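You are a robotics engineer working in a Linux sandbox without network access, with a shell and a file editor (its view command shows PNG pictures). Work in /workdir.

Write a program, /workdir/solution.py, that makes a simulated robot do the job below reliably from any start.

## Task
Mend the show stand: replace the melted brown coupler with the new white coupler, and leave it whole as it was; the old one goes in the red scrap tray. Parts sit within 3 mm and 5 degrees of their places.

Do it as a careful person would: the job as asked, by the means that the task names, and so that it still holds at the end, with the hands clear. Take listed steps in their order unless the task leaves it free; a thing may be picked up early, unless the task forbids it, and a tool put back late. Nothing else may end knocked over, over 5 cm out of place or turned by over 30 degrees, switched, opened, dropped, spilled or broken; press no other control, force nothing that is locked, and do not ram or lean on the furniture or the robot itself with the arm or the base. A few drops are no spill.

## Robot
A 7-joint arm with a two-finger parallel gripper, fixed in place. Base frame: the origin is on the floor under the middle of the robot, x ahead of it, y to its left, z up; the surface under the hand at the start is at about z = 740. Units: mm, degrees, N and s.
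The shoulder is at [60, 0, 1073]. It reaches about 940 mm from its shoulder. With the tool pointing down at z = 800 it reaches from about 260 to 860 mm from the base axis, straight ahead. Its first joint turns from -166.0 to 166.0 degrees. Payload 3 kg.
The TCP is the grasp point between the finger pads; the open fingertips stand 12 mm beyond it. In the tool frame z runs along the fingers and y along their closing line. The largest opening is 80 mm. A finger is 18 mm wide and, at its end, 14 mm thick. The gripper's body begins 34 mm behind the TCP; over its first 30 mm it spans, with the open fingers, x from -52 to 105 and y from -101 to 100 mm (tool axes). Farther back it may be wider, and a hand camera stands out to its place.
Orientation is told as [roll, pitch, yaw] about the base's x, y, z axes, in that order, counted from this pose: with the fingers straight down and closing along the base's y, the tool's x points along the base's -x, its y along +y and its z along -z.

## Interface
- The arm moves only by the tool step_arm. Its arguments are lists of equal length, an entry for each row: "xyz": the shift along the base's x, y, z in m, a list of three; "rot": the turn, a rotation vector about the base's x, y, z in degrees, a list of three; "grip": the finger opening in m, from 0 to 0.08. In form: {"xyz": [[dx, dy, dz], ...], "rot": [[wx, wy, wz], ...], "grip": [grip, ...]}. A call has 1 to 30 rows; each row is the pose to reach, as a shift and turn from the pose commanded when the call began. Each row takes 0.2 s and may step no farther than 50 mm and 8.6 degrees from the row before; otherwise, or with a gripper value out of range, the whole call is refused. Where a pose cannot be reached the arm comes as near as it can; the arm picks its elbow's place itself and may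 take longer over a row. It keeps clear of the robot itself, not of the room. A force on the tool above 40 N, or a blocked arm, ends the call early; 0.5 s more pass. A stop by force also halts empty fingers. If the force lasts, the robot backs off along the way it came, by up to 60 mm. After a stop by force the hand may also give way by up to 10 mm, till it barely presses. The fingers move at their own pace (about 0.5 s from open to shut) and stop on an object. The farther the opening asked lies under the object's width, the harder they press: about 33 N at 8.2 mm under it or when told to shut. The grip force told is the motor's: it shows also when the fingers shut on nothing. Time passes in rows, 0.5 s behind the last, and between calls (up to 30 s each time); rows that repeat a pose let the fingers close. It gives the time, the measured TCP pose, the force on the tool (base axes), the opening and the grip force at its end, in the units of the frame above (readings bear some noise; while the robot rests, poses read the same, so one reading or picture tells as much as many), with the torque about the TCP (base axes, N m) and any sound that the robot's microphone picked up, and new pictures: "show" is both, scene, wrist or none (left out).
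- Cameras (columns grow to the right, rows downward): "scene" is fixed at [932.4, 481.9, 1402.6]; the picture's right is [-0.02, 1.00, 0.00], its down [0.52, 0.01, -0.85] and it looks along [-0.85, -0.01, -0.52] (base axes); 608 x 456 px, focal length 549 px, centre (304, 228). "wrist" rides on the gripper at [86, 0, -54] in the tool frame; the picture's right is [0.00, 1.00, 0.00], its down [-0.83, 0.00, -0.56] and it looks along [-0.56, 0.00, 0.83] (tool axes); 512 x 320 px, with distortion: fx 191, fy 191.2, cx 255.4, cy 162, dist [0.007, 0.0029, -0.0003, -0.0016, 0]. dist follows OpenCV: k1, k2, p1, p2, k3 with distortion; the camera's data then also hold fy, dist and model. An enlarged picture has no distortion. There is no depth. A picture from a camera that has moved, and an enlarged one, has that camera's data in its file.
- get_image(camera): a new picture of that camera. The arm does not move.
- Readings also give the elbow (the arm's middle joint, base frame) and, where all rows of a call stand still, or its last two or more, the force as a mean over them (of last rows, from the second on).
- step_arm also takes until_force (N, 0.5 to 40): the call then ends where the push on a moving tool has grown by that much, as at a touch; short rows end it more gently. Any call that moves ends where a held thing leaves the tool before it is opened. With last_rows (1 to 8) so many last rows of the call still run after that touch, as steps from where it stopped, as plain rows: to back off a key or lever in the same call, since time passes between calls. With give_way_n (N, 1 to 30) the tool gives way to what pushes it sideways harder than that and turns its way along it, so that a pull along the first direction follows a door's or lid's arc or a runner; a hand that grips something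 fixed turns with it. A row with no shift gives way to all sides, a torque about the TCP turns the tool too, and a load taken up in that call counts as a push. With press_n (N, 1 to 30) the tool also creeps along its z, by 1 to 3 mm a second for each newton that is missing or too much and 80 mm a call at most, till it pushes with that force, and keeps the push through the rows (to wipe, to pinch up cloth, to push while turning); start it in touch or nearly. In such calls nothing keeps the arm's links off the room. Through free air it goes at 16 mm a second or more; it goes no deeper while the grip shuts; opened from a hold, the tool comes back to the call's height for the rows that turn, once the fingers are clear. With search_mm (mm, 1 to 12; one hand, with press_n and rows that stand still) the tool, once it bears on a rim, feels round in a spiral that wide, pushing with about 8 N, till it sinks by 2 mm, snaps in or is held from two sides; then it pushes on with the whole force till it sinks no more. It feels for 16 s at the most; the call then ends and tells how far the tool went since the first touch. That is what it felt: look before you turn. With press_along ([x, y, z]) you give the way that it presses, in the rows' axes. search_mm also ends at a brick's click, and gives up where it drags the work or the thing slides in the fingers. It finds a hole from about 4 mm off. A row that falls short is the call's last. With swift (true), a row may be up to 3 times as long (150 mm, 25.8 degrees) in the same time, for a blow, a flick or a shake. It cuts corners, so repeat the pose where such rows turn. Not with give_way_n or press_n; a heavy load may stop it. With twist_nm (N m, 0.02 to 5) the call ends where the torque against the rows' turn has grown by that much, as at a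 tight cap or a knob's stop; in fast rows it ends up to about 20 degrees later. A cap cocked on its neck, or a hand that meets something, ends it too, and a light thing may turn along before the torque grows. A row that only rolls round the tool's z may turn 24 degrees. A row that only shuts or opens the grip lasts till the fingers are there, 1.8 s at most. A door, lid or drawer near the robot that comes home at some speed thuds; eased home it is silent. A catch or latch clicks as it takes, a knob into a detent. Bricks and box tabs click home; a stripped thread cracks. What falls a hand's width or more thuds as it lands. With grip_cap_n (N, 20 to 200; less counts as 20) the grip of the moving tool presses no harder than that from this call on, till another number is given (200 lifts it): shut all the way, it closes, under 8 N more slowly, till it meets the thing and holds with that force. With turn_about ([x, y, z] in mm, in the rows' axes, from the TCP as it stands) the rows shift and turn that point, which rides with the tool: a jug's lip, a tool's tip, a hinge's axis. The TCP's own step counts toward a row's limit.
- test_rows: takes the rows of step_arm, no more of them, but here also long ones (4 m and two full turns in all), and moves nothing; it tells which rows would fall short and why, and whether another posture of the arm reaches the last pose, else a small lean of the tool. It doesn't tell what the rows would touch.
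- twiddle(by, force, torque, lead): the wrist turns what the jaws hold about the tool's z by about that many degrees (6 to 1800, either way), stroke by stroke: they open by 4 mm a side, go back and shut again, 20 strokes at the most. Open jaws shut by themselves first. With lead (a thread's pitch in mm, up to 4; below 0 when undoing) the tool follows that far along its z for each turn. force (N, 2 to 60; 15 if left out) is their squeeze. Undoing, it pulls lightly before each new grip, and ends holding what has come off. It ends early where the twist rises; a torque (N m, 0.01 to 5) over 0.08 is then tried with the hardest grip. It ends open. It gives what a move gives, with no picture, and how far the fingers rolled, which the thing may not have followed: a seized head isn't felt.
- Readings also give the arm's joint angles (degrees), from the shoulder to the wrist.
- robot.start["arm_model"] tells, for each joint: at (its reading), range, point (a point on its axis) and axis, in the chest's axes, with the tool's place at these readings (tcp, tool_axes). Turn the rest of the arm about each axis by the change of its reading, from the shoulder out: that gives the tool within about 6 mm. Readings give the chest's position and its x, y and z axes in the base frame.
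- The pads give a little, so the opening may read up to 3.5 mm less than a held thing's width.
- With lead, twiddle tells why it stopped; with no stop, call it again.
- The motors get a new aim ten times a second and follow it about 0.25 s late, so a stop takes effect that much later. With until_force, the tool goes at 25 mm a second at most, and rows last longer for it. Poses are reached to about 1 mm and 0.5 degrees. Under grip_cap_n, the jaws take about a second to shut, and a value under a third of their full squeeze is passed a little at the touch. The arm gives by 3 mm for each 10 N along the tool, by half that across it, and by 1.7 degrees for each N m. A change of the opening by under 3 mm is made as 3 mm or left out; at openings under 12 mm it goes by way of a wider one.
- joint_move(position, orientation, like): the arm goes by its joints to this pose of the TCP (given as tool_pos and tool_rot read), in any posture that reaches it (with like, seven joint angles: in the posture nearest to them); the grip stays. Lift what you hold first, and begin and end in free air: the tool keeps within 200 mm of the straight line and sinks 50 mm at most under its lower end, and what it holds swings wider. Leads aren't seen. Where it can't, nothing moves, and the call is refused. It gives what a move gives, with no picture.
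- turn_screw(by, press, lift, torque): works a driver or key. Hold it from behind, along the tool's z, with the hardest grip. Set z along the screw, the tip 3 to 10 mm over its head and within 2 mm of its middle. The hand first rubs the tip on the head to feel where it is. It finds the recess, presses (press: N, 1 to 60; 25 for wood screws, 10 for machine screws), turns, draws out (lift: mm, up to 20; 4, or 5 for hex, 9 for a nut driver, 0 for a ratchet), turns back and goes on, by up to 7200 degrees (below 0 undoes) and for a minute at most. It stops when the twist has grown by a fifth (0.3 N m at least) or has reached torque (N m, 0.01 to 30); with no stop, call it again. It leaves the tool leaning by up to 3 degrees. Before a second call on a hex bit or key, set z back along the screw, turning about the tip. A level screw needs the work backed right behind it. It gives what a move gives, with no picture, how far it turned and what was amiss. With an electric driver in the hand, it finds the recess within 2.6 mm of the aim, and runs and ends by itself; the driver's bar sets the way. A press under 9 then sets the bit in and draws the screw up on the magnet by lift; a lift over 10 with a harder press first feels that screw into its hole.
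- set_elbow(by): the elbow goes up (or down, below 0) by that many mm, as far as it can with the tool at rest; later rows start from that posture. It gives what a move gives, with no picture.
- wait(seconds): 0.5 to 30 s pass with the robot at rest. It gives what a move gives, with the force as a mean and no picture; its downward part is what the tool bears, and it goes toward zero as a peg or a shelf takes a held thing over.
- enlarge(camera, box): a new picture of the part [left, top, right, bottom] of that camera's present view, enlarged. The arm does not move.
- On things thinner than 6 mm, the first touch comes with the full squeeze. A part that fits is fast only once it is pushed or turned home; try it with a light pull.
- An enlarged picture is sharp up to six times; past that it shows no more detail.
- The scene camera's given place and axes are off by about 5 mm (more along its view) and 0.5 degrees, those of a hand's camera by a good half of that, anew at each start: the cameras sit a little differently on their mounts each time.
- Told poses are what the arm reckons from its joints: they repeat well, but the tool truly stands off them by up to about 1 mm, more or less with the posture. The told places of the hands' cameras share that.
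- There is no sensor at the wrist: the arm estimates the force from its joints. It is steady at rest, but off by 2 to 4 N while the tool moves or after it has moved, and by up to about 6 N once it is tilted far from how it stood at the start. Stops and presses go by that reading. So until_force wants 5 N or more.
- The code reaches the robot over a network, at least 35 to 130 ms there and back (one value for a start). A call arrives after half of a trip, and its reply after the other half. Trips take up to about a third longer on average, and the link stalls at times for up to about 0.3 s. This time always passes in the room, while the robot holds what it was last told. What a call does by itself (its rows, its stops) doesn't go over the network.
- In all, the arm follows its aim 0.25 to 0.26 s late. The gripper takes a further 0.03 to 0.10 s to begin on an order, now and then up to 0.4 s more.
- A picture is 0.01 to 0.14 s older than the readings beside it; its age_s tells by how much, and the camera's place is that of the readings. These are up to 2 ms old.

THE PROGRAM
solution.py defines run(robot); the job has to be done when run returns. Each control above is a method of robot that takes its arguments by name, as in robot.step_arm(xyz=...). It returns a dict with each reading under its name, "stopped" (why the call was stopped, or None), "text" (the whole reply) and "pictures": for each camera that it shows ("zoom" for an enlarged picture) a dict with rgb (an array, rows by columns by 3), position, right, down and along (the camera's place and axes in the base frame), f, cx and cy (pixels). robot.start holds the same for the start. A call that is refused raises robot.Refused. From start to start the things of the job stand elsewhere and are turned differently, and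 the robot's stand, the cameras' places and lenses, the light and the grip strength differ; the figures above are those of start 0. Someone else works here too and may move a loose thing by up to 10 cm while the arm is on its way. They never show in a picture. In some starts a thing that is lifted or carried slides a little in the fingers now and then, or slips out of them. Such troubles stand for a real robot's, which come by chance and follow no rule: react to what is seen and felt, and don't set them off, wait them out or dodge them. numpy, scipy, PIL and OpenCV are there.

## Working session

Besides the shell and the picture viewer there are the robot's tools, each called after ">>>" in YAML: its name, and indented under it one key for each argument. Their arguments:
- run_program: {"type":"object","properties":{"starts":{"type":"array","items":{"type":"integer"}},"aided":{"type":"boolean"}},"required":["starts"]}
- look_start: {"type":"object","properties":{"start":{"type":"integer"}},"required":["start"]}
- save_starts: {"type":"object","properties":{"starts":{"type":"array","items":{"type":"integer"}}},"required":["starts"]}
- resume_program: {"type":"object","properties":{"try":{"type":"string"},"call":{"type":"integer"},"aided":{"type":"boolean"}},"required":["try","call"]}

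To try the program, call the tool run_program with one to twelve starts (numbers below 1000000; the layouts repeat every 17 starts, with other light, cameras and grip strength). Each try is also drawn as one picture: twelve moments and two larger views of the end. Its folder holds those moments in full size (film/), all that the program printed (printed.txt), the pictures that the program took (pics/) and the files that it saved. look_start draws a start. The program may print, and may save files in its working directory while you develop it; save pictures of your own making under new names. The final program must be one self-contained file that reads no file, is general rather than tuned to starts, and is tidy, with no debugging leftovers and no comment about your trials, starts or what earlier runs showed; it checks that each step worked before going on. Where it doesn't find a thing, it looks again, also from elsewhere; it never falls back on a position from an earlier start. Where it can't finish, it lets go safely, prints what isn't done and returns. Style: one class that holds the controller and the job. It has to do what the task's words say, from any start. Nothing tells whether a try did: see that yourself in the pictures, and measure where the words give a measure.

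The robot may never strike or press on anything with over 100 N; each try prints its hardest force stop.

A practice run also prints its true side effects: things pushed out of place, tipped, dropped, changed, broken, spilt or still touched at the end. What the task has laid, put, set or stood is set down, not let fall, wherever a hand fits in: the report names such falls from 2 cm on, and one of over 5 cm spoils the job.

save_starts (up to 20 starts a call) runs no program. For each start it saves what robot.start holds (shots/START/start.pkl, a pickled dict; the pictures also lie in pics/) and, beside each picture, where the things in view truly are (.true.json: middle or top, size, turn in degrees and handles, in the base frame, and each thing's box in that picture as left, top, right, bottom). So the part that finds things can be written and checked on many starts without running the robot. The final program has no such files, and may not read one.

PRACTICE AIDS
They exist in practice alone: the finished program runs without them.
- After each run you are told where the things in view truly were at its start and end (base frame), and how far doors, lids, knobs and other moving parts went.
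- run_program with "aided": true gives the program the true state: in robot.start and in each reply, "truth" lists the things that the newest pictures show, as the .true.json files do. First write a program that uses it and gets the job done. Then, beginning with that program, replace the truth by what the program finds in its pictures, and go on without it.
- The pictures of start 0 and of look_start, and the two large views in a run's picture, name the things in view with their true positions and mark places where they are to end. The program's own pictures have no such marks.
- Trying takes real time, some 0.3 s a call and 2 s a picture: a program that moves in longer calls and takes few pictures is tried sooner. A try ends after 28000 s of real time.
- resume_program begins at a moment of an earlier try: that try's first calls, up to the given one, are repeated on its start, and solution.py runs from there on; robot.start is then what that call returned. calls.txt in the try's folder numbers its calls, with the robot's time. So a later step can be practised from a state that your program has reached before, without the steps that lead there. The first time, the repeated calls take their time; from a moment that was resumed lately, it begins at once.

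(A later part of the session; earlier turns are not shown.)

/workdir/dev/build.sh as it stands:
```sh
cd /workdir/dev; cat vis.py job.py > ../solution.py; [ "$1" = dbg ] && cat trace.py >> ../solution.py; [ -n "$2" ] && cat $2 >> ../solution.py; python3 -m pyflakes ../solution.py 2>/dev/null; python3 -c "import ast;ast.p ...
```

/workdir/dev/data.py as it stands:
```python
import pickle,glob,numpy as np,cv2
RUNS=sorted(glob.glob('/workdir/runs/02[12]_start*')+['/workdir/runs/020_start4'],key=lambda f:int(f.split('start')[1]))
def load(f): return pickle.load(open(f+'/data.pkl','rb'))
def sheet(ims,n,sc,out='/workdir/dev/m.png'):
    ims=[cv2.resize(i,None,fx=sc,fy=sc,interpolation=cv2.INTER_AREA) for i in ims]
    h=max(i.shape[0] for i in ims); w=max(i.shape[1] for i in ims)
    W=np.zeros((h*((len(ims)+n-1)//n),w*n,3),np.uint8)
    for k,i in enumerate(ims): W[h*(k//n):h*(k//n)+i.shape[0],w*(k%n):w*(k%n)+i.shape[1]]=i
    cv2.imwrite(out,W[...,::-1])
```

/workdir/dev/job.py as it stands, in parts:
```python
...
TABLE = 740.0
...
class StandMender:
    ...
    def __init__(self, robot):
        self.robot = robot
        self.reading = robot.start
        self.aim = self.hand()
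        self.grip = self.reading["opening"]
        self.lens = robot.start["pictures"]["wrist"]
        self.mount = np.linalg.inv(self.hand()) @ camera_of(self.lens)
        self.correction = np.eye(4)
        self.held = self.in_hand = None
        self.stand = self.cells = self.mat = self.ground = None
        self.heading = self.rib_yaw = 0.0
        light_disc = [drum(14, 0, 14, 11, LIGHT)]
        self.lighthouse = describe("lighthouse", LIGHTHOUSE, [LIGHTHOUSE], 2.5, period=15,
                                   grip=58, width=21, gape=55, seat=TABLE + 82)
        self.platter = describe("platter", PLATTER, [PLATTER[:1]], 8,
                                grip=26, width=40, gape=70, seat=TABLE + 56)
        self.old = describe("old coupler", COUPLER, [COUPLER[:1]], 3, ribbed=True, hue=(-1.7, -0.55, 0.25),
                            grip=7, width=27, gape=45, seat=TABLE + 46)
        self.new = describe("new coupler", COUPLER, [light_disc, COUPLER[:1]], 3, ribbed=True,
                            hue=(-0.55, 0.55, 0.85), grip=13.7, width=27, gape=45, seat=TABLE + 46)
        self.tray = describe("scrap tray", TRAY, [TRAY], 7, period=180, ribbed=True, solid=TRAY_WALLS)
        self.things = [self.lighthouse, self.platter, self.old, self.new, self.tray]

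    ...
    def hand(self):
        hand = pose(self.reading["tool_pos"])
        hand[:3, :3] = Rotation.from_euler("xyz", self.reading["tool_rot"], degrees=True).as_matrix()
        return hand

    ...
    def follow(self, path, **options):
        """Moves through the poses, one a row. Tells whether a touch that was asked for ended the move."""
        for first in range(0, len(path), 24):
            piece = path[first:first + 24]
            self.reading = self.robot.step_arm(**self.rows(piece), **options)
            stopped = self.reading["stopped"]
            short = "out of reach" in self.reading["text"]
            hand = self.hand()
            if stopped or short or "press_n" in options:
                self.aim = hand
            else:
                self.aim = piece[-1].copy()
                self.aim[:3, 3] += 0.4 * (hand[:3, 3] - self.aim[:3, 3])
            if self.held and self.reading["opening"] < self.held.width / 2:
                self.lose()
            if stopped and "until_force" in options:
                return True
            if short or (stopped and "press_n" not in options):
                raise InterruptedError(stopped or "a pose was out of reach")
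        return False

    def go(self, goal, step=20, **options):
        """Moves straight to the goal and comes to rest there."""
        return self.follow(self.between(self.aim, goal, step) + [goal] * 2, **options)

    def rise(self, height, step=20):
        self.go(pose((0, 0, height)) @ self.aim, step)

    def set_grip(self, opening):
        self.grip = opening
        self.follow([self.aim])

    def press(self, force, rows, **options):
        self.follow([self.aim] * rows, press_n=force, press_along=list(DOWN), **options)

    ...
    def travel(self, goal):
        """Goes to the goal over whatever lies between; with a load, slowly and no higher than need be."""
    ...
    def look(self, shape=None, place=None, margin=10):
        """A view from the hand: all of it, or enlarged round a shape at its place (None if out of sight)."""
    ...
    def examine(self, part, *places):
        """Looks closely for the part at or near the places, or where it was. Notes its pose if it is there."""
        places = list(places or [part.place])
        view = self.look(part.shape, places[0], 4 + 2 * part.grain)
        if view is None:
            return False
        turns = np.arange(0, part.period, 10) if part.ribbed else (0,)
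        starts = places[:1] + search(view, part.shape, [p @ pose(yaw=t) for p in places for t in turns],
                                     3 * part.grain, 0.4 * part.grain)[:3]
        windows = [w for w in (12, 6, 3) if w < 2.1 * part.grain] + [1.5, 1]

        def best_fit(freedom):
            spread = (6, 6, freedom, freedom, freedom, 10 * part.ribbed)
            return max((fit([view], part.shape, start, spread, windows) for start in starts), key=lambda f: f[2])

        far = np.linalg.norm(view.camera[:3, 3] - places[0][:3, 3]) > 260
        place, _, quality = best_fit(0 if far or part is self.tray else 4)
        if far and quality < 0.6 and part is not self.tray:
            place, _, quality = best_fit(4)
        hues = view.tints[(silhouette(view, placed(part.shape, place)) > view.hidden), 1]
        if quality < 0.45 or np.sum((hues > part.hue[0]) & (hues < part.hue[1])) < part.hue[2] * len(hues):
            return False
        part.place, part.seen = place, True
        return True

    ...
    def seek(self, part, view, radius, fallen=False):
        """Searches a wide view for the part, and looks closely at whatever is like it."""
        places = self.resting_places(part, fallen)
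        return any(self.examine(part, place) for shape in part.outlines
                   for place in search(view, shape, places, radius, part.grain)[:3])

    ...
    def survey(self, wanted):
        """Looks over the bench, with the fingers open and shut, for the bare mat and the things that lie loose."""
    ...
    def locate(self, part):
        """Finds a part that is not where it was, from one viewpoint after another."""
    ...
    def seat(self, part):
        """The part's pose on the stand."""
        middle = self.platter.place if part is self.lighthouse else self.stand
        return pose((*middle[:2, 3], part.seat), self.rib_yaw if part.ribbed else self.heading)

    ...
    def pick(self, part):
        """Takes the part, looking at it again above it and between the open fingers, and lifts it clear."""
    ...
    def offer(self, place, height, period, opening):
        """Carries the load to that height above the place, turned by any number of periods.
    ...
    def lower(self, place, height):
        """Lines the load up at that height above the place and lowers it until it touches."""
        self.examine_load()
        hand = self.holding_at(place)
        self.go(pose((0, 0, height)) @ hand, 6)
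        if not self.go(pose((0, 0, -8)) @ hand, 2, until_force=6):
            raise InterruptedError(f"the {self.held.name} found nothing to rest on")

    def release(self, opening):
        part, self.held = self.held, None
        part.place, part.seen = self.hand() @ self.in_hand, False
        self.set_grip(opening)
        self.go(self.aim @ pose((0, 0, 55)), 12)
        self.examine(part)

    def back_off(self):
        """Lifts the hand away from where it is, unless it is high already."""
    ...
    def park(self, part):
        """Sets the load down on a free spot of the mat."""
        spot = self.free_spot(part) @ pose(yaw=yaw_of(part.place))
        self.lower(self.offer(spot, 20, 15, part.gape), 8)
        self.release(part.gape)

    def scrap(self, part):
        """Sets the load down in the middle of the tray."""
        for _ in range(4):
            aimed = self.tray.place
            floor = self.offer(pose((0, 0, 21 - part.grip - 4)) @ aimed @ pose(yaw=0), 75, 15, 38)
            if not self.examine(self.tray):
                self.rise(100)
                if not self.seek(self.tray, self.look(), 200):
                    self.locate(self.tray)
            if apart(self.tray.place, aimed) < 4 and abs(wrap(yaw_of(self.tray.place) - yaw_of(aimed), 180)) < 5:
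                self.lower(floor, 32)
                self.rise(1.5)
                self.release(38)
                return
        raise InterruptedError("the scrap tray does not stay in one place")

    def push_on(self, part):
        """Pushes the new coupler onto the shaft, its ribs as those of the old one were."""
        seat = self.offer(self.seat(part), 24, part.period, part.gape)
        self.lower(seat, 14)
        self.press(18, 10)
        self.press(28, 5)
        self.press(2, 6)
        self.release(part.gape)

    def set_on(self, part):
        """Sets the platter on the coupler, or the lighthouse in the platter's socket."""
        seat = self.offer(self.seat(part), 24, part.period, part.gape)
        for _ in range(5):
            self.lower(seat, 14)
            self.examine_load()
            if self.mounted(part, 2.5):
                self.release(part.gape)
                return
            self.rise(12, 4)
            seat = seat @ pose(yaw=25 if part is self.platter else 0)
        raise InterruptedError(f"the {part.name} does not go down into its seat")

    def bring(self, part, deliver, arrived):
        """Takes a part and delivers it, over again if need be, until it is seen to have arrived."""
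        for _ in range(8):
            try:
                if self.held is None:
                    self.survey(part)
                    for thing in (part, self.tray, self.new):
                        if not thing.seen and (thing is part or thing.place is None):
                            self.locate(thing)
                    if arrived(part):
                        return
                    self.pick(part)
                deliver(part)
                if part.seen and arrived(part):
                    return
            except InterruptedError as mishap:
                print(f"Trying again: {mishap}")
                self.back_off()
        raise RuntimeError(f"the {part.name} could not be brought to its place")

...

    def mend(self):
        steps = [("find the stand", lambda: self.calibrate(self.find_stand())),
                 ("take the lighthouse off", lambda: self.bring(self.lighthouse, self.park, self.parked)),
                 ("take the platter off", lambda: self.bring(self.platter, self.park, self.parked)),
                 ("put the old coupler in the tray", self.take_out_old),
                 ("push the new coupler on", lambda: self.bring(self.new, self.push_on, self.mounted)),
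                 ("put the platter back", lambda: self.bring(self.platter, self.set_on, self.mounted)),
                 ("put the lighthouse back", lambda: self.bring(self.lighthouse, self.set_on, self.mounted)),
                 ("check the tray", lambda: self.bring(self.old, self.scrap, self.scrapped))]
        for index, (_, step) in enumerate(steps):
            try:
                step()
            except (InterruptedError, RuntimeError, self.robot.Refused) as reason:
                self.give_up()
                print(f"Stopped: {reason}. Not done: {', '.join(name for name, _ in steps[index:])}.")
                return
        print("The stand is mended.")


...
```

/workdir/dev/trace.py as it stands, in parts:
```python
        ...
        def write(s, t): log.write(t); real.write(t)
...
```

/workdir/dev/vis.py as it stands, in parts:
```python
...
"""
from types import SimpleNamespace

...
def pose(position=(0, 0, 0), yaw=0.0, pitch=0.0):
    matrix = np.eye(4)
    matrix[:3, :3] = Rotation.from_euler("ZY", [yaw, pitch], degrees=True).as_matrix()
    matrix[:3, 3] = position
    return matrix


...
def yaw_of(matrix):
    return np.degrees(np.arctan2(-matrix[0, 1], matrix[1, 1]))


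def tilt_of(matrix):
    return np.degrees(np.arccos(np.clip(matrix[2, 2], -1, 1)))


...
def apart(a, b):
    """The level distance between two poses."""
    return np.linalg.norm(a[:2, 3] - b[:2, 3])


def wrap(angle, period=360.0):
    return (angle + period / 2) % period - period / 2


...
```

```bash
cd /workdir/dev; cat > show.py <<'E'
import sys,pickle,glob,cv2
from data import sheet
f=glob.glob('/workdir/runs/'+sys.argv[1]+'*')[0]; d=pickle.load(open(f+'/trace.pkl','rb'))
sheet([cv2.imdecode(d['shots'][int(k)],1)[...,::-1] for k in sys.argv[2:]],3,1)
E
python3 - <<'E'
s=open('job.py').read()
s=s.replace("from types import SimpleNamespace","from types import SimpleNamespace")
s=s.replace('''        self.heading = self.rib_yaw = 0.0
''','''        self.heading = self.rib_yaw = 0.0
        self.snapped = False
''')
s=s.replace('''            stopped = self.reading["stopped"]
''','''            self.snapped |= "snap" in str(self.reading.get("heard"))
            stopped = self.reading["stopped"]
''')
s=s.replace('''        if quality < 0.45 or np.sum(''','''        expected = np.linalg.norm((place - places[0])[:3, 3]) < 3 and not far
        if quality < (0.33 if expected else 0.45) or np.sum(''')
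a=s.index('    def scrap(self'); b=s.index('    def set_on(')
s=s[:a]+'''    def scrap(self, part):
        """Sets the load down in the middle of the tray, whose floor the fingertips may meet first."""
        for _ in range(4):
            aimed = self.tray.place
            rest = self.offer(aimed @ pose((0, 0, 17 - part.grip)), 75, 15, 38)
            if not self.examine(self.tray):
                self.rise(100)
                if not self.seek(self.tray, self.look(), 200):
                    self.locate(self.tray)
            if apart(self.tray.place, aimed) < 4 and abs(wrap(yaw_of(self.tray.place) - yaw_of(aimed), 180)) < 5:
                self.lower(rest, 32)
                self.rise(1.5)
                self.release(38)
                return
        raise InterruptedError("the scrap tray does not stay in one place")

    def push_on(self, part):
        """Pushes the new coupler onto the shaft, its ribs as those of the old one were."""
        def on_shaft():
            return (self.hand() @ self.in_hand)[2, 3] < part.seat + 5

        self.snapped = False
        self.lower(self.offer(self.seat(part), 24, part.period, part.gape), 14)
        if not on_shaft():
            self.press(12, 5, search_mm=3)
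        if not on_shaft():
            self.press(2, 6)
            raise InterruptedError("the new coupler did not find the shaft")
        self.press(18, 6)
        self.press(30, 6)
        self.press(2, 8)
        self.release(part.gape)
        if not self.snapped and apart(part.place, self.stand) < 3 and tilt_of(part.place) < 8:
            self.press_home(part)

    def press_home(self, part):
        """Presses on the coupler's boss with the shut fingertips."""
        tips = pose((*self.stand[:2, 3], part.seat + 27), yaw_of(self.aim))
        self.set_grip(0)
        self.go(pose((0, 0, 16)) @ tips)
        if self.go(pose((0, 0, -4)) @ tips, 2, until_force=6):
            self.press(30, 12)
            self.press(2, 8)
        self.go(pose((0, 0, 42)) @ tips, 12)
        self.set_grip(part.gape)
        part.seen = self.examine(part)

'''+s[b:]
a=s.index('    def bring(self'); b=s.index('    def mend(')
s=s[:a]+'''    def inspect(self, part):
        """Looks at the part from just above it."""
        self.set_grip(part.gape)
        self.travel(pose(part.place[:3, 3] + (0, 0, part.grip + 70), self.heading))
        return self.examine(part)

    def bring(self, part, deliver, arrived):
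        """Takes a part and delivers it, over again if need be, until it is seen to have arrived."""
        for _ in range(8):
            try:
                if self.held is None:
                    self.survey(part)
                    for thing in (part, self.tray, self.new):
                        if not thing.seen and (thing is part or thing.place is None):
                            self.locate(thing)
                    if arrived(part) and (part is self.old or (self.inspect(part) and arrived(part))):
                        return
                    self.pick(part)
                deliver(part)
                if part.seen and arrived(part):
                    return
            except InterruptedError as mishap:
                print(f"Trying again: {mishap}")
                self.back_off()
        raise RuntimeError(f"the {part.name} could not be brought to its place")

    def take_out_old(self):
        """Notes how the old coupler's ribs stand, and takes it to the tray."""
        self.old.place = self.seat(self.old)
        if not self.inspect(self.old):
            self.locate(self.old)
        self.rib_yaw = yaw_of(self.old.place)
        self.bring(self.old, self.scrap, self.scrapped)

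    def give_up(self):
        """Sets down whatever is held, on a free spot or else right where it is, and takes the hand away."""
        troubles = (InterruptedError, RuntimeError, self.robot.Refused)
        with suppress(*troubles):
            if self.held:
                self.park(self.held)
        with suppress(*troubles):
            if self.held:
                self.go(pose((0, 0, TABLE - self.aim[2, 3])) @ self.aim, 3, until_force=6)
                self.release(self.held.gape)
        with suppress(*troubles):
            if not self.held:
                self.rise(max(TABLE + 240 - self.aim[2, 3], 0))

'''+s[b:]
open('job.py','w').write(s)
s=open('vis.py').read()
s=s.replace("from types import","from contextlib import suppress\nfrom types import")
open('vis.py','w').write(s)
E
python3 show.py 026_start2 37 38 19 25 27 47; sh build.sh dbg
cat > sum.sh <<'E'
for d in /workdir/runs/$1_*; do echo "== $(basename $d)"; grep -E "Trying|Stopped|Error|False|> (locate|lose|pass_mast|press_home|back_off)|search_mm" $d/log.txt | cut -c1-170; python3 - $d <<'P'
import re,sys
t=open(sys.argv[1]+'/log.txt').read()
q={}
for m in re.finditer(r'examine (\w+)[^\n]*-> True q([\d.]+)',t): q[m[1]]=min(q.get(m[1],1),float(m[2]))
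print('   minq',q,'snap' if 'snap' in t else 'NOSNAP', 'mended' if 'is mended' in t else 'NOT MENDED')
P
done
E
```

```text
1033 ../solution.py
```

View /workdir/dev/m.png

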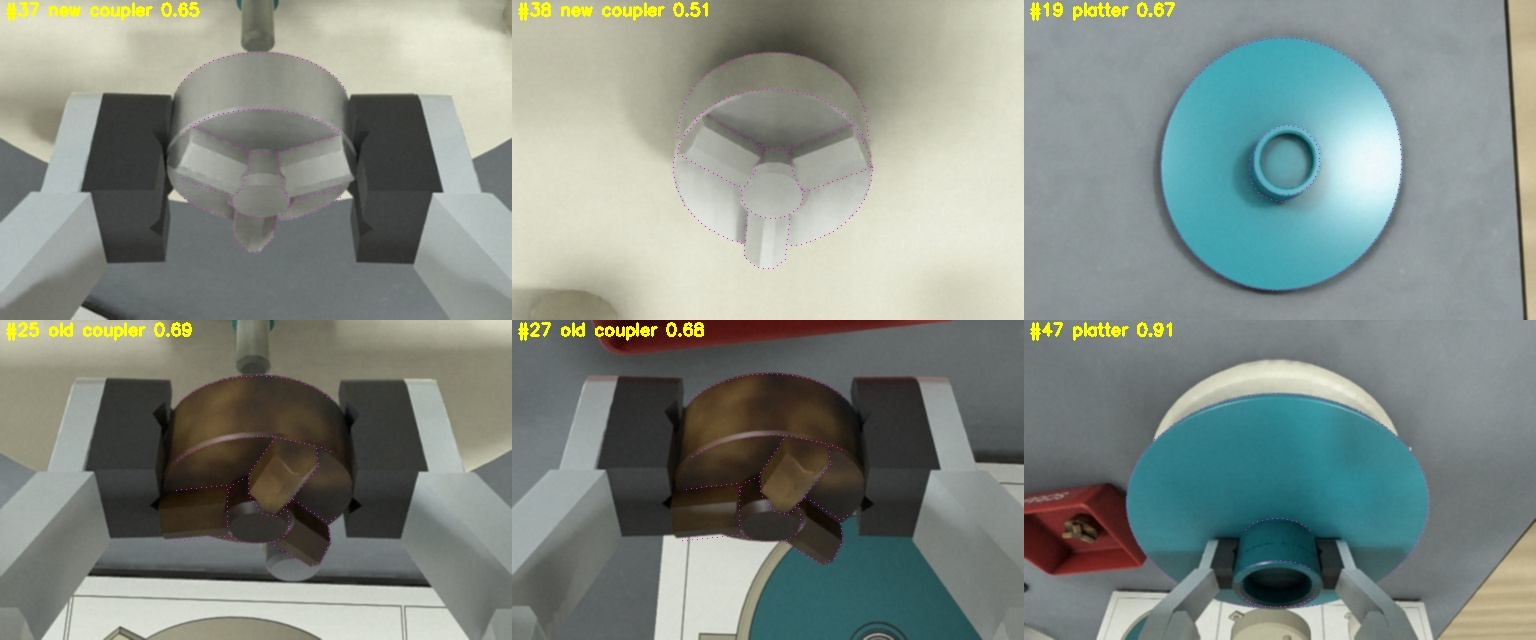

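>>> run_program:
  starts: [0,1,3,4,5,6,7,12,15,16]

```text
start 0: the program ran to its end; ended at 263 s after 199 calls; force stops 0; side effects: none; picture: runs/027_start0/film.png
truly, at the start (base frame, mm): new white coupler middle [242.0, 380.0, 747.0], turned 79.0 degrees; teal platter middle [110.0, 590.0, 814.0], turned 0.0 degrees; model lighthouse middle [110.0, 590.0, 866.0], turned 0.0 degrees; scrap tray top [328.0, 573.0, 744.0], turned -99.0 degrees; red scrap tray middle [328.0, 573.0, 755.0], turned -99.0 degrees; black plug middle [464.0, 533.0, 746.0], turned 0.0 degrees
truly, at the end (base frame, mm): teal platter middle [110.0, 591.0, 814.0], turned 0.0 degrees; model lighthouse middle [110.0, 591.0, 866.0], turned 1.0 degrees; melted brown coupler middle [330.0, 571.0, 751.0], turned 111.0 degrees; scrap tray top [328.0, 573.0, 744.0], turned -99.0 degrees; red scrap tray middle [328.0, 573.0, 755.0], turned -99.0 degrees; show stand leaflet middle [138.0, 866.0, 873.0], turned 15.0 degrees
The stand is mended.

start 1: the program ran to its end; ended at 251 s after 205 calls; force stops 0; side effects: none; picture: runs/027_start1/film.png
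truly, at the start (base frame, mm): new white coupler middle [307.0, 577.0, 747.0], turned 119.0 degrees; teal platter middle [160.0, 640.0, 814.0], turned 0.0 degrees; model lighthouse middle [160.0, 640.0, 866.0], turned 0.0 degrees; scrap tray top [306.0, 676.0, 744.0], turned -88.0 degrees
truly, at the end (base frame, mm): teal platter middle [160.0, 641.0, 814.0], turned 0.0 degrees; model lighthouse middle [159.0, 641.0, 866.0], turned 0.0 degrees; melted brown coupler middle [306.0, 682.0, 751.0], turned -42.0 degrees; scrap tray top [306.0, 676.0, 744.0], turned -88.0 degrees; red scrap tray middle [306.0, 676.0, 755.0], turned -88.0 degrees; show stand leaflet middle [183.0, 884.0, 873.0], turned 10.0 degrees
The stand is mended.

start 3: the program ran to its end; ended at 247 s after 198 calls; force stops 0; side effects: none; picture: runs/027_start3/film.png
truly, at the start (base frame, mm): new white coupler middle [303.0, 678.0, 747.0], turned -82.0 degrees; teal platter middle [110.0, 640.0, 814.0], turned 0.0 degrees; model lighthouse middle [110.0, 640.0, 866.0], turned 0.0 degrees; scrap tray top [272.0, 477.0, 744.0], turned 157.0 degrees
truly, at the end (base frame, mm): teal platter middle [110.0, 640.0, 814.0], turned 0.0 degrees; model lighthouse middle [110.0, 640.0, 866.0], turned 0.0 degrees; melted brown coupler middle [270.0, 476.0, 751.0], turned 7.0 degrees; scrap tray top [272.0, 477.0, 744.0], turned 157.0 degrees; red scrap tray middle [272.0, 477.0, 755.0], turned 157.0 degrees; show stand leaflet middle [162.0, 895.0, 873.0], turned 16.0 degrees
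The stand is mended.

start 4: the program ran to its end; ended at 1 s after 3 calls; force stops 0; side effects: none; picture: runs/027_start4/film.png
truly, at the start (base frame, mm): new white coupler middle [137.0, 487.0, 747.0], turned -90.0 degrees; teal platter middle [160.0, 590.0, 814.0], turned 0.0 degrees; model lighthouse middle [160.0, 590.0, 866.0], turned 0.0 degrees; scrap tray top [410.0, 547.0, 744.0], turned 70.0 degrees
truly, at the end (base frame, mm): new white coupler middle [137.0, 487.0, 747.0], turned -90.0 degrees; teal platter middle [160.0, 590.0, 814.0], turned 0.0 degrees; model lighthouse middle [160.0, 590.0, 866.0], turned 0.0 degrees; scrap tray top [410.0, 547.0, 744.0], turned 70.0 degrees
Stopped: 0.08009999999999999 is not a number from 0 to 0.08. Not done: find the stand, take the lighthouse off, take the platter off, put the old coupler in the tray, push the new coupler on, put the platter back, put the lighthouse back, check the tray.

start 5: the program ran to its end; ended at 260 s after 200 calls; force stops 0; side effects: none; picture: runs/027_start5/film.png
truly, at the start (base frame, mm): new white coupler middle [155.0, 561.0, 747.0], turned -128.0 degrees; teal platter middle [10.0, 690.0, 814.0], turned 0.0 degrees; model lighthouse middle [10.0, 690.0, 866.0], turned 0.0 degrees; scrap tray top [230.0, 667.0, 744.0], turned 151.0 degrees
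truly, at the end (base frame, mm): teal platter middle [10.0, 690.0, 814.0], turned -1.0 degrees; model lighthouse middle [10.0, 690.0, 866.0], turned 0.0 degrees; melted brown coupler middle [231.0, 668.0, 751.0], turned -118.0 degrees; scrap tray top [231.0, 668.0, 744.0], turned 153.0 degrees; red scrap tray middle [231.0, 668.0, 755.0], turned 153.0 degrees; show stand leaflet middle [97.0, 948.0, 873.0], turned 2.0 degrees
The stand is mended.

start 6: the program ran to its end; ended at 3 s after 3 calls; force stops 0; side effects: none; picture: runs/027_start6/film.png
truly, at the start (base frame, mm): new white coupler middle [731.0, 358.0, 747.0], turned 142.0 degrees; teal platter middle [601.0, 445.0, 814.0], turned -45.0 degrees; model lighthouse middle [601.0, 445.0, 866.0], turned -45.0 degrees; scrap tray top [709.0, 197.0, 744.0], turned 72.0 degrees
truly, at the end (base frame, mm): new white coupler middle [731.0, 358.0, 747.0], turned 142.0 degrees; teal platter middle [601.0, 445.0, 814.0], turned -45.0 degrees; model lighthouse middle [601.0, 445.0, 866.0], turned -45.0 degrees; scrap tray top [709.0, 197.0, 744.0], turned 72.0 degrees; red scrap tray middle [709.0, 197.0, 755.0], turned 72.0 degrees; show stand leaflet middle [818.0, 645.0, 873.0], turned -44.0 degrees
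Stopped: 0.08009999999999999 is not a number from 0 to 0.08. Not done: find the stand, take the lighthouse off, take the platter off, put the old coupler in the tray, push the new coupler on, put the platter back, put the lighthouse back, check the tray.

start 7: the program ran to its end; ended at 236 s after 199 calls; force stops 0; side effects: none; picture: runs/027_start7/film.png
truly, at the start (base frame, mm): new white coupler middle [320.0, 605.0, 747.0], turned 180.0 degrees; teal platter middle [60.0, 690.0, 814.0], turned 0.0 degrees; model lighthouse middle [60.0, 690.0, 866.0], turned 0.0 degrees; scrap tray top [245.0, 712.0, 744.0], turned 0.0 degrees
truly, at the end (base frame, mm): teal platter middle [59.0, 690.0, 814.0], turned 0.0 degrees; model lighthouse middle [59.0, 690.0, 866.0], turned 0.0 degrees; melted brown coupler middle [242.0, 711.0, 751.0], turned -30.0 degrees; scrap tray top [245.0, 712.0, 744.0], turned 0.0 degrees; red scrap tray middle [245.0, 712.0, 755.0], turned 0.0 degrees; show stand leaflet middle [147.0, 928.0, 873.0], turned -14.0 degrees
The stand is mended.

start 12: the program ran to its end; ended at 3 s after 3 calls; force stops 0; side effects: none; picture: runs/027_start12/film.png
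truly, at the start (base frame, mm): new white coupler middle [185.0, 479.0, 747.0], turned 40.0 degrees; teal platter middle [110.0, 640.0, 814.0], turned 0.0 degrees; model lighthouse middle [110.0, 640.0, 866.0], turned 0.0 degrees; scrap tray top [339.0, 617.0, 744.0], turned -59.0 degrees
truly, at the end (base frame, mm): new white coupler middle [185.0, 479.0, 747.0], turned 40.0 degrees; teal platter middle [110.0, 640.0, 814.0], turned 0.0 degrees; model lighthouse middle [110.0, 640.0, 866.0], turned 0.0 degrees; scrap tray top [339.0, 617.0, 744.0], turned -59.0 degrees; red scrap tray middle [339.0, 617.0, 755.0], turned -59.0 degrees; show stand leaflet middle [190.0, 900.0, 873.0], turned -9.0 degrees
Stopped: 0.08009999999999999 is not a number from 0 to 0.08. Not done: find the stand, take the lighthouse off, take the platter off, put the old coupler in the tray, push the new coupler on, put the platter back, put the lighthouse back, check the tray.

start 15: the program ran to its end; ended at 236 s after 200 calls; force stops 0; side effects: none; picture: runs/027_start15/film.png
truly, at the start (base frame, mm): new white coupler middle [183.0, 419.0, 747.0], turned -50.0 degrees; teal platter middle [10.0, 590.0, 814.0], turned 0.0 degrees; model lighthouse middle [10.0, 590.0, 866.0], turned 0.0 degrees; scrap tray top [195.0, 612.0, 744.0], turned 0.0 degrees; black plug middle [364.0, 533.0, 746.0], turned 0.0 degrees; black plug middle [406.0, 533.0, 746.0], turned 0.0 degrees; yellow plug middle [449.0, 533.0, 746.0], turned 0.0 degrees
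truly, at the end (base frame, mm): teal platter middle [11.0, 590.0, 814.0], turned 0.0 degrees; model lighthouse middle [11.0, 590.0, 866.0], turned 0.0 degrees; melted brown coupler middle [195.0, 614.0, 751.0], turned 0.0 degrees; scrap tray top [195.0, 612.0, 744.0], turned 0.0 degrees; red scrap tray middle [195.0, 612.0, 755.0], turned 0.0 degrees; show stand leaflet middle [107.0, 815.0, 873.0], turned 10.0 degrees
The stand is mended.

start 16: the program ran to its end; ended at 185 s after 137 calls; force stops 0; side effects: none; picture: runs/027_start16/film.png
truly, at the start (base frame, mm): new white coupler middle [228.0, 526.0, 747.0], turned -94.0 degrees; teal platter middle [110.0, 590.0, 814.0], turned 0.0 degrees; model lighthouse middle [110.0, 590.0, 866.0], turned 0.0 degrees; scrap tray top [295.0, 612.0, 744.0], turned 0.0 degrees
truly, at the end (base frame, mm): new white coupler middle [110.0, 590.0, 794.0], turned 116.0 degrees; teal platter middle [110.0, 381.0, 757.0], turned 1.0 degrees; model lighthouse middle [-55.0, 460.0, 784.0], turned 0.0 degrees; melted brown coupler middle [301.0, 613.0, 751.0], turned 0.0 degrees; scrap tray top [295.0, 613.0, 744.0], turned 0.0 degrees; red scrap tray middle [295.0, 613.0, 755.0], turned 0.0 degrees; show stand leaflet middle [153.0, 861.0, 873.0], turned -15.0 degrees; black lead middle [485.0, 645.0, 743.0]
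Trying again: a pose was out of reach
Stopped: a pose was out of reach. Not done: push the new coupler on, put the platter back, put the lighthouse back, check the tray.
```

```bash
cd /workdir/dev; sh sum.sh 027
```

```text
== 027_start0
   minq {'lighthouse': 0.69, 'new': 0.53, 'scrap': 0.75, 'platter': 0.63, 'old': 0.65} snap mended
== 027_start1
     #39 examine new coupler [159.3 639.2 809.4 y-120 t0.4] -> False q0.41 [164.1 631.5 819.9 y-118 t4.8] inhand [-9.3 1.1 -3.4 y116 t4.7] op27.0
   minq {'lighthouse': 0.75, 'new': 0.59, 'scrap': 0.55, 'platter': 0.76, 'old': 0.65} snap mended
== 027_start12
Stopped: 0.08009999999999999 is not a number from 0 to 0.08. Not done: find the stand, take the lighthouse off, take the platter off, put the old coupler in the tray, pus
   minq {} NOSNAP NOT MENDED
== 027_start15
     follow {'press_n': 12, 'search_mm': 3} [9.3 590.6 801.6 y147 t0.1] F[0.6, 0.4, 3.5] op27.0 stopped in row 5: it sank and bears again, or is held from t 
   minq {'lighthouse': 0.7, 'new': 0.54, 'scrap': 0.57, 'platter': 0.72, 'old': 0.62} snap mended
== 027_start16
     follow {'press_n': 12, 'search_mm': 3} [107.4 591.0 802.4 y-30 t19.6] F[0.6, -1.4, 3.3] op26.9 stopped in row 5: it sank and bears again, or is held from t 
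Trying again: a pose was out of reach
184 > back_off 
Stopped: a pose was out of reach. Not done: push the new coupler on, put the platter back, put the lighthouse back, check the tray.
   minq {'lighthouse': 0.68, 'new': 0.64, 'scrap': 0.6, 'platter': 0.76, 'old': 0.67} snap NOT MENDED
== 027_start3
   minq {'lighthouse': 0.68, 'new': 0.6, 'scrap': 0.81, 'platter': 0.65, 'old': 0.68} snap mended
== 027_start4
0 > pass_mast 
Stopped: 0.08009999999999999 is not a number from 0 to 0.08. Not done: find the stand, take the lighthouse off, take the platter off, put the old coupler in the tray, pus
   minq {} NOSNAP NOT MENDED
== 027_start5
   minq {'lighthouse': 0.71, 'new': 0.55, 'scrap': 0.75, 'platter': 0.81, 'old': 0.61} snap mended
== 027_start6
Stopped: 0.08009999999999999 is not a number from 0 to 0.08. Not done: find the stand, take the lighthouse off, take the platter off, put the old coupler in the tray, pus
   minq {} NOSNAP NOT MENDED
== 027_start7
   minq {'lighthouse': 0.75, 'new': 0.64, 'scrap': 0.63, 'platter': 0.76, 'old': 0.66} snap mended
```

```bash
cd /workdir/dev; sed -i 's/self.grip = self.reading\["opening"\]/self.grip = 80.0/' job.py; awk '/bring new/,0' ../runs/027_start16/log.txt | cut -c1-200; echo; awk '/take old/,/bring new/' ../runs/027_start5/log.txt | cut -c1-200;  awk '/take new/,/bring platter/' ../runs/027_start1/log.txt | cut -c1-200; python3 show.py 027_start1/ 37 38 39 40 2>/dev/null || python3 show.py 027_start1 38 39 40
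```

```text
130 > bring new coupler 
130 > survey new coupler
     #29 examine lighthouse -> True q0.79 [-54.5 459.7 740.0 y86 t0.3]
     #30 examine platter -> True q0.76 [109.6 380.5 740.0 y86 t0.0]
     #31 examine old coupler -> True q0.79 [301.8 612.5 743.5 y-117 t0.5]
     #32 examine new coupler -> True q0.71 [228.1 525.3 740.0 y-95 t0.0]
     #33 examine scrap tray -> True q0.67 [296.0 611.9 740.0 y-0 t0.0]
137 > chart 
137 > pick new coupler
     roomiest [228.1 525.3 755.2 y116 t20.0]
     #34 examine new coupler -> True q0.70 [227.5 525.4 739.7 y-94 t0.5]
     follow {'until_force': 9} [227.6 525.7 755.3 y116 t20.0] F[-0.5, -1.6, -0.1] op44.9  
     #35 examine new coupler -> True q0.77 [227.3 525.6 739.9 y-94 t0.6]
146 > take new coupler
     #36 examine new coupler [227.0 525.0 753.7 y-94 t0.6] -> True q0.72 [227.5 524.7 753.8 y-95 t0.4] inhand [-5.6 -0.0 -14.2 y150 t19.8] op26.9
151 > push_on new coupler
151 > offer [109.9 589.5 786.0 y-1 t0.0] 
     roomiest [109.8 590.0 801.3 y91 t19.8]
156 > lower [109.9 589.5 786.0 y-121 t0.0] 
     #37 examine new coupler [109.6 589.4 810.2 y-121 t0.4] -> True q0.64 [110.1 589.4 810.7 y-1 t1.8] inhand [-5.5 -0.6 -13.7 y-91 t19.3] op26.9
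     follow {'until_force': 6} [110.6 589.4 811.1 y-30 t19.2] F[-0.9, -1.9, 0.9] op26.9 stopped in row 4: the force on the tool changed by as much a 
     follow {'press_n': 12, 'search_mm': 3} [107.4 591.0 802.4 y-30 t19.6] F[0.6, -1.4, 3.3] op26.9 stopped in row 5: it sank and bears again, or is held from t 
     follow {'press_n': 18} [107.3 591.2 801.8 y-30 t19.7] F[0.9, -7.8, 19.0] op26.9  
     follow {'press_n': 30} [107.4 590.8 800.6 y-30 t19.7] F[0.9, -11.8, 29.8] op26.9  snap
     follow {'press_n': 2} [107.4 590.8 800.6 y-30 t19.7] F[0.7, -1.4, 3.1] op26.9  
181 > release 
Trying again: a pose was out of reach
184 > back_off 
184 > give_up 
Stopped: a pose was out of reach. Not done: push the new coupler on, put the platter back, put the lighthouse back, check the tray.

111 > take old coupler
     follow {} [10.1 689.9 814.9 y92 t0.2] F[-1.1, 0.7, -0.6] op27.1  pop
     #25 examine old coupler [10.1 690.2 808.3 y-0 t0.4] -> True q0.61 [10.8 686.9 811.1 y114 t0.8] inhand [-3.0 -0.6 -3.8 y21 t1.0] op27.1
116 > offer [230.0 667.8 750.0 y151 t0.0] 
     roomiest [228.9 670.7 753.8 y99 t0.0]
     #26 examine scrap tray -> True q0.75 [230.5 666.0 740.0 y151 t0.0]
122 > lower [230.0 667.8 750.0 y121 t0.0] 
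     #27 examine old coupler [230.3 667.8 824.8 y120 t0.8] -> True q0.68 [229.5 670.1 822.6 y-113 t2.0] inhand [-0.7 -0.1 -6.1 y148 t2.3] op27.1
     follow {'until_force': 6} [231.1 668.0 756.0 y-27 t0.1] F[-1.0, 1.2, 1.5] op27.1 stopped in row 20: the force on the tool changed by as much  
139 > release 
     #28 examine old coupler -> True q0.73 [230.7 667.4 743.8 y121 t0.8]
142 > bring new coupler 
156 > take new coupler
     #38 examine new coupler [306.0 576.5 753.6 y-121 t0.6] -> True q0.78 [305.8 576.2 753.9 y-121 t0.6] inhand [-0.2 0.3 -13.9 y113 t0.5] op27.0
160 > push_on new coupler
160 > offer [159.4 639.3 786.0 y-0 t0.0] 
     roomiest [159.5 639.5 799.9 y126 t0.0]
165 > lower [159.4 639.3 786.0 y-120 t0.0] 
     #39 examine new coupler [159.3 639.2 809.4 y-120 t0.4] -> False q0.41 [164.1 631.5 819.9 y-118 t4.8] inhand [-9.3 1.1 -3.4 y116 t4.7] op27.0
     follow {'until_force': 6} [159.7 639.6 801.5 y126 t0.4] F[-2.5, -1.8, 1.7] op27.0 stopped in row 9: the force on the tool changed by as much a 
     follow {'press_n': 18} [159.8 639.7 801.3 y126 t0.3] F[-3.5, -9.1, 17.3] op27.0  
     follow {'press_n': 30} [159.1 640.6 795.2 y127 t0.3] F[-5.0, -12.9, 30.9] op26.8  snap
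     follow {'press_n': 2} [159.1 640.6 795.2 y126 t0.2] F[-2.9, 0.8, 2.9] op26.8  
176 > release 
     #40 examine new coupler -> True q0.59 [159.4 639.6 785.7 y-125 t0.6]
179 > bring platter Traceback (most recent call last):
  File "/workdir/dev/show.py", line 4, in <module>
    sheet([cv2.imdecode(d['shots'][int(k)],1)[...,::-1] for k in sys.argv[2:]],3,1)
                        ~~~~~~~~~~^^^^^^^^
IndexError: list index out of range
```

View /workdir/runs/027_start16/film.png

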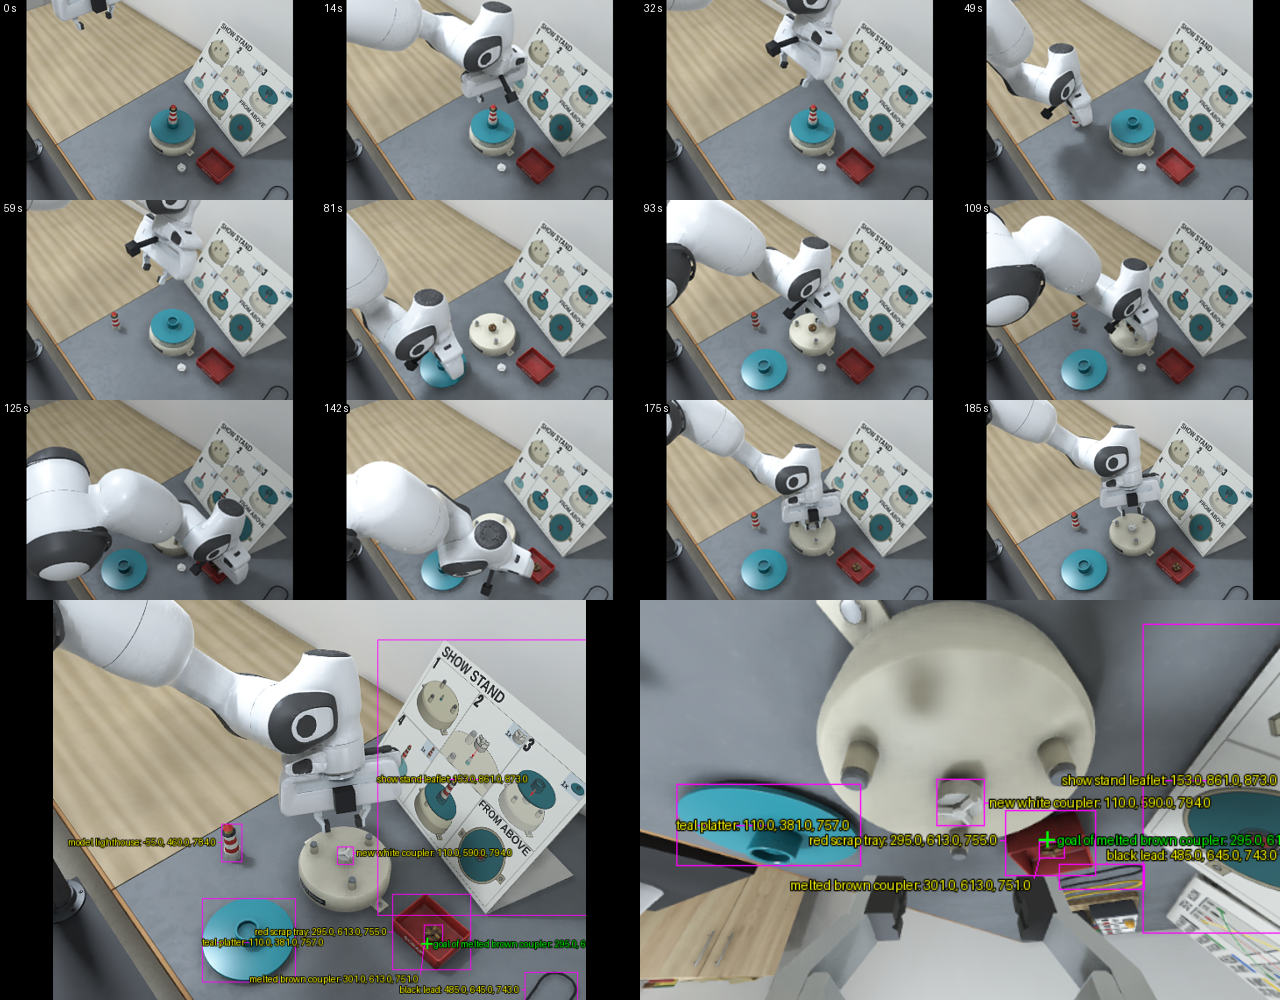

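```bash
cd /workdir/dev; sed -i "s/+sys.argv\[1\]+'\*')\[0\]/+sys.argv[1])[0]/" show.py; python3 - <<'E'
import pickle,cv2
from data import sheet
g=lambda r,k:cv2.imdecode(pickle.load(open(f'/workdir/runs/{r}/trace.pkl','rb'))['shots'][k],1)[...,::-1]
sheet([g('027_start1',38),g('027_start1',39),g('027_start5',25)],3,1.2)
E
for k in 0 1 3 5 7 15; do echo == $k; awk '/lower \[.* 786/,/bring platter/' ../runs/027_start$k/log.txt | cut -c1-150 | grep -v release; done; grep -h inhand ../runs/027_*/log.txt | grep coupler | sed 's/.*examine//; s/\[.*->//' | cut -c1-130 | sort
```

```text
== 0
171 > lower [110.1 589.8 786.0 y119 t0.0] 
     #37 examine new coupler [110.4 589.8 810.0 y120 t0.6] -> True q0.59 [110.6 588.7 810.5 y119 t1.8] inhand [-0.7 0.2 -12.9 y-6 t1.6] op26.9
     follow {'until_force': 6} [110.1 590.0 800.4 y126 t0.1] F[-2.1, -1.4, 0.9] op26.9 stopped in row 9: the force on the tool changed by as much a 
     follow {'press_n': 18} [110.2 590.0 800.2 y126 t0.2] F[-2.2, -9.1, 18.0] op26.9  
     follow {'press_n': 30} [109.7 590.2 796.5 y126 t0.3] F[-2.2, -15.3, 32.2] op26.9  snap
     follow {'press_n': 2} [109.7 590.3 796.5 y126 t0.2] F[-1.8, -1.2, 1.0] op26.9  
     #38 examine new coupler -> True q0.53 [110.0 589.9 785.7 y119 t0.4]
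185 > bring platter 
== 1
165 > lower [159.4 639.3 786.0 y-120 t0.0] 
     #39 examine new coupler [159.3 639.2 809.4 y-120 t0.4] -> False q0.41 [164.1 631.5 819.9 y-118 t4.8] inhand [-9.3 1.1 -3.4 y116 t4.7] op27.0
     follow {'until_force': 6} [159.7 639.6 801.5 y126 t0.4] F[-2.5, -1.8, 1.7] op27.0 stopped in row 9: the force on the tool changed by as much a 
     follow {'press_n': 18} [159.8 639.7 801.3 y126 t0.3] F[-3.5, -9.1, 17.3] op27.0  
     follow {'press_n': 30} [159.1 640.6 795.2 y127 t0.3] F[-5.0, -12.9, 30.9] op26.8  snap
     follow {'press_n': 2} [159.1 640.6 795.2 y126 t0.2] F[-2.9, 0.8, 2.9] op26.8  
     #40 examine new coupler -> True q0.59 [159.4 639.6 785.7 y-125 t0.6]
179 > bring platter 
== 3
159 > lower [110.1 640.5 786.0 y120 t0.0] 
     #37 examine new coupler [109.8 640.9 810.1 y120 t0.6] -> True q0.60 [109.2 640.2 810.0 y120 t1.7] inhand [-0.2 0.0 -13.4 y59 t1.8] op27.0
     follow {'until_force': 6} [110.2 640.5 800.8 y61 t0.2] F[0.5, -0.5, -1.2] op27.0 stopped in row 9: the force on the tool changed by as much a 
     follow {'press_n': 18} [110.0 640.6 800.4 y61 t0.3] F[0.2, -10.4, 16.9] op27.0  
     follow {'press_n': 30} [110.4 641.4 797.4 y61 t0.6] F[-0.8, -13.2, 31.2] op27.0  snap
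     follow {'press_n': 2} [110.5 641.5 797.4 y61 t0.2] F[0.7, 2.8, 1.2] op27.0  
     #38 examine new coupler -> True q0.73 [110.2 641.0 785.6 y-121 t0.4]
172 > bring platter 
== 5
172 > lower [9.8 689.6 786.0 y120 t0.0] 
     #37 examine new coupler [10.1 689.2 809.6 y120 t2.6] -> True q0.67 [11.0 688.0 810.8 y121 t0.7] inhand [-0.1 -0.3 -13.2 y20 t0.7] op26.7
     follow {'until_force': 6} [9.8 689.9 800.8 y100 t0.0] F[-0.3, 0.0, 2.5] op26.7 stopped in row 10: the force on the tool changed by as much  
     follow {'press_n': 18} [9.9 690.3 800.4 y100 t0.3] F[-0.2, -4.2, 16.6] op26.7  
     follow {'press_n': 30} [9.6 691.0 796.5 y100 t0.5] F[2.1, -10.6, 29.9] op26.7  snap
     follow {'press_n': 2} [9.6 691.0 796.5 y100 t0.2] F[1.0, 4.7, 0.9] op26.7  
     #38 examine new coupler -> True q0.71 [9.9 690.1 785.8 y-123 t0.7]
186 > bring platter 
== 7
154 > lower [59.4 689.8 786.0 y120 t0.0] 
     #37 examine new coupler [58.8 689.9 810.2 y120 t0.4] -> True q0.66 [58.6 689.3 809.8 y119 t3.3] inhand [-0.3 -0.2 -13.9 y75 t3.1] op26.6
     follow {'until_force': 6} [59.7 690.4 801.0 y44 t0.2] F[-0.5, -0.6, 0.5] op26.6 stopped in row 9: the force on the tool changed by as much a 
     follow {'press_n': 18} [59.7 690.4 800.7 y44 t0.2] F[-0.4, -9.3, 17.4] op26.6  
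     follow {'press_n': 30} [60.5 690.9 795.0 y45 t0.3] F[1.6, -11.3, 27.8] op26.9  snap
     follow {'press_n': 2} [60.4 690.8 794.9 y45 t0.1] F[2.2, 2.0, 2.1] op26.9  
     #38 examine new coupler -> True q0.69 [59.9 689.9 785.7 y-120 t0.2]
167 > bring platter 
== 15
152 > lower [9.9 590.4 786.0 y-0 t0.0] 
     #37 examine new coupler [10.2 590.3 810.1 y-0 t3.2] -> True q0.54 [11.1 588.1 811.6 y-2 t1.4] inhand [-1.1 0.3 -13.4 y-147 t1.3] op27.0
     follow {'until_force': 6} [9.1 591.1 809.1 y147 t0.3] F[1.2, -0.8, 2.6] op27.0 stopped in row 4: the force on the tool changed by as much a 
     follow {'press_n': 12, 'search_mm': 3} [9.3 590.6 801.6 y147 t0.1] F[0.6, 0.4, 3.5] op27.0 stopped in row 5: it sank and bears again, or is held 
     follow {'press_n': 18} [9.4 590.7 801.3 y147 t0.4] F[1.3, -6.3, 17.6] op27.0  
     follow {'press_n': 30} [8.9 590.9 797.3 y147 t0.4] F[1.5, -14.7, 30.2] op27.0  snap
     follow {'press_n': 2} [8.8 590.9 797.3 y147 t0.2] F[0.1, -2.0, 1.5] op27.0  
     #38 examine new coupler -> True q0.60 [9.3 591.0 785.6 y3 t0.6]
167 > bring platter 
 new coupler  False q0.41 [164.1 631.5 819.9 y-118 t4.8] inhand [-9.3 1.1 -3.4 y116 t4.7] op27.0
 new coupler  True q0.54 [11.1 588.1 811.6 y-2 t1.4] inhand [-1.1 0.3 -13.4 y-147 t1.3] op27.0
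 new coupler  True q0.55 [154.4 562.4 752.4 y112 t2.8] inhand [1.2 0.4 -14.4 y19 t2.6] op26.7
 new coupler  True q0.59 [110.6 588.7 810.5 y119 t1.8] inhand [-0.7 0.2 -12.9 y-6 t1.6] op26.9
 new coupler  True q0.60 [109.2 640.2 810.0 y120 t1.7] inhand [-0.2 0.0 -13.4 y59 t1.8] op27.0
 new coupler  True q0.62 [183.3 420.6 753.0 y-50 t3.4] inhand [0.8 -1.0 -14.9 y-145 t3.3] op27.0
 new coupler  True q0.63 [303.5 679.1 753.9 y158 t0.3] inhand [0.6 -0.2 -13.3 y59 t0.5] op27.0
 new coupler  True q0.64 [110.1 589.4 810.7 y-1 t1.8] inhand [-5.5 -0.6 -13.7 y-91 t19.3] op26.9
 new coupler  True q0.65 [319.6 605.4 754.1 y-179 t0.3] inhand [0.2 0.1 -13.5 y76 t0.5] op26.6
 new coupler  True q0.66 [58.6 689.3 809.8 y119 t3.3] inhand [-0.3 -0.2 -13.9 y75 t3.1] op26.6
 new coupler  True q0.67 [11.0 688.0 810.8 y121 t0.7] inhand [-0.1 -0.3 -13.2 y20 t0.7] op26.7
 new coupler  True q0.72 [227.5 524.7 753.8 y-95 t0.4] inhand [-5.6 -0.0 -14.2 y150 t19.8] op26.9
 new coupler  True q0.77 [242.7 379.7 754.0 y79 t0.4] inhand [0.4 -0.3 -13.4 y-6 t0.7] op26.9
 new coupler  True q0.78 [305.8 576.2 753.9 y-121 t0.6] inhand [-0.2 0.3 -13.9 y113 t0.5] op27.0
 old coupler  True q0.61 [10.8 686.9 811.1 y114 t0.8] inhand [-3.0 -0.6 -3.8 y21 t1.0] op27.1
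 old coupler  True q0.62 [11.0 590.7 807.6 y120 t2.4] inhand [-0.7 -0.2 -6.7 y25 t2.5] op27.4
 old coupler  True q0.62 [196.7 612.7 824.9 y120 t2.2] inhand [-1.3 -0.4 -6.1 y25 t2.3] op27.4
 old coupler  True q0.65 [305.7 674.8 825.3 y-163 t2.7] inhand [-1.0 -0.0 -5.7 y39 t2.8] op27.3
 old coupler  True q0.66 [244.2 712.3 824.7 y90 t1.4] inhand [-1.0 -0.4 -6.5 y30 t1.5] op27.3
 old coupler  True q0.67 [110.0 590.8 807.5 y-121 t0.3] inhand [0.6 0.2 -7.0 y153 t0.6] op27.3
 old coupler  True q0.67 [110.6 589.3 808.3 y-0 t1.5] inhand [-1.0 0.1 -6.3 y-85 t1.5] op27.3
 old coupler  True q0.68 [110.2 640.4 807.8 y-120 t1.8] inhand [-0.4 -0.0 -7.1 y155 t1.9] op27.3
 old coupler  True q0.68 [160.3 638.8 808.6 y-0 t2.4] inhand [-1.0 -0.0 -6.1 y-81 t2.5] op27.3
 old coupler  True q0.68 [229.5 670.1 822.6 y-113 t2.0] inhand [-0.7 -0.1 -6.1 y148 t2.3] op27.1
 old coupler  True q0.68 [296.0 611.4 825.7 y-119 t2.1] inhand [-0.2 -0.3 -6.7 y154 t2.0] op27.3
 old coupler  True q0.69 [271.5 476.6 824.5 y-113 t1.9] inhand [-0.5 0.3 -7.0 y155 t2.1] op27.3
 old coupler  True q0.69 [328.9 573.8 824.8 y111 t1.5] inhand [-0.8 -0.1 -6.7 y-85 t1.8] op27.3
 old coupler  True q0.71 [59.9 689.1 808.7 y120 t1.4] inhand [-1.2 -0.2 -6.4 y30 t1.4] op27.3
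```

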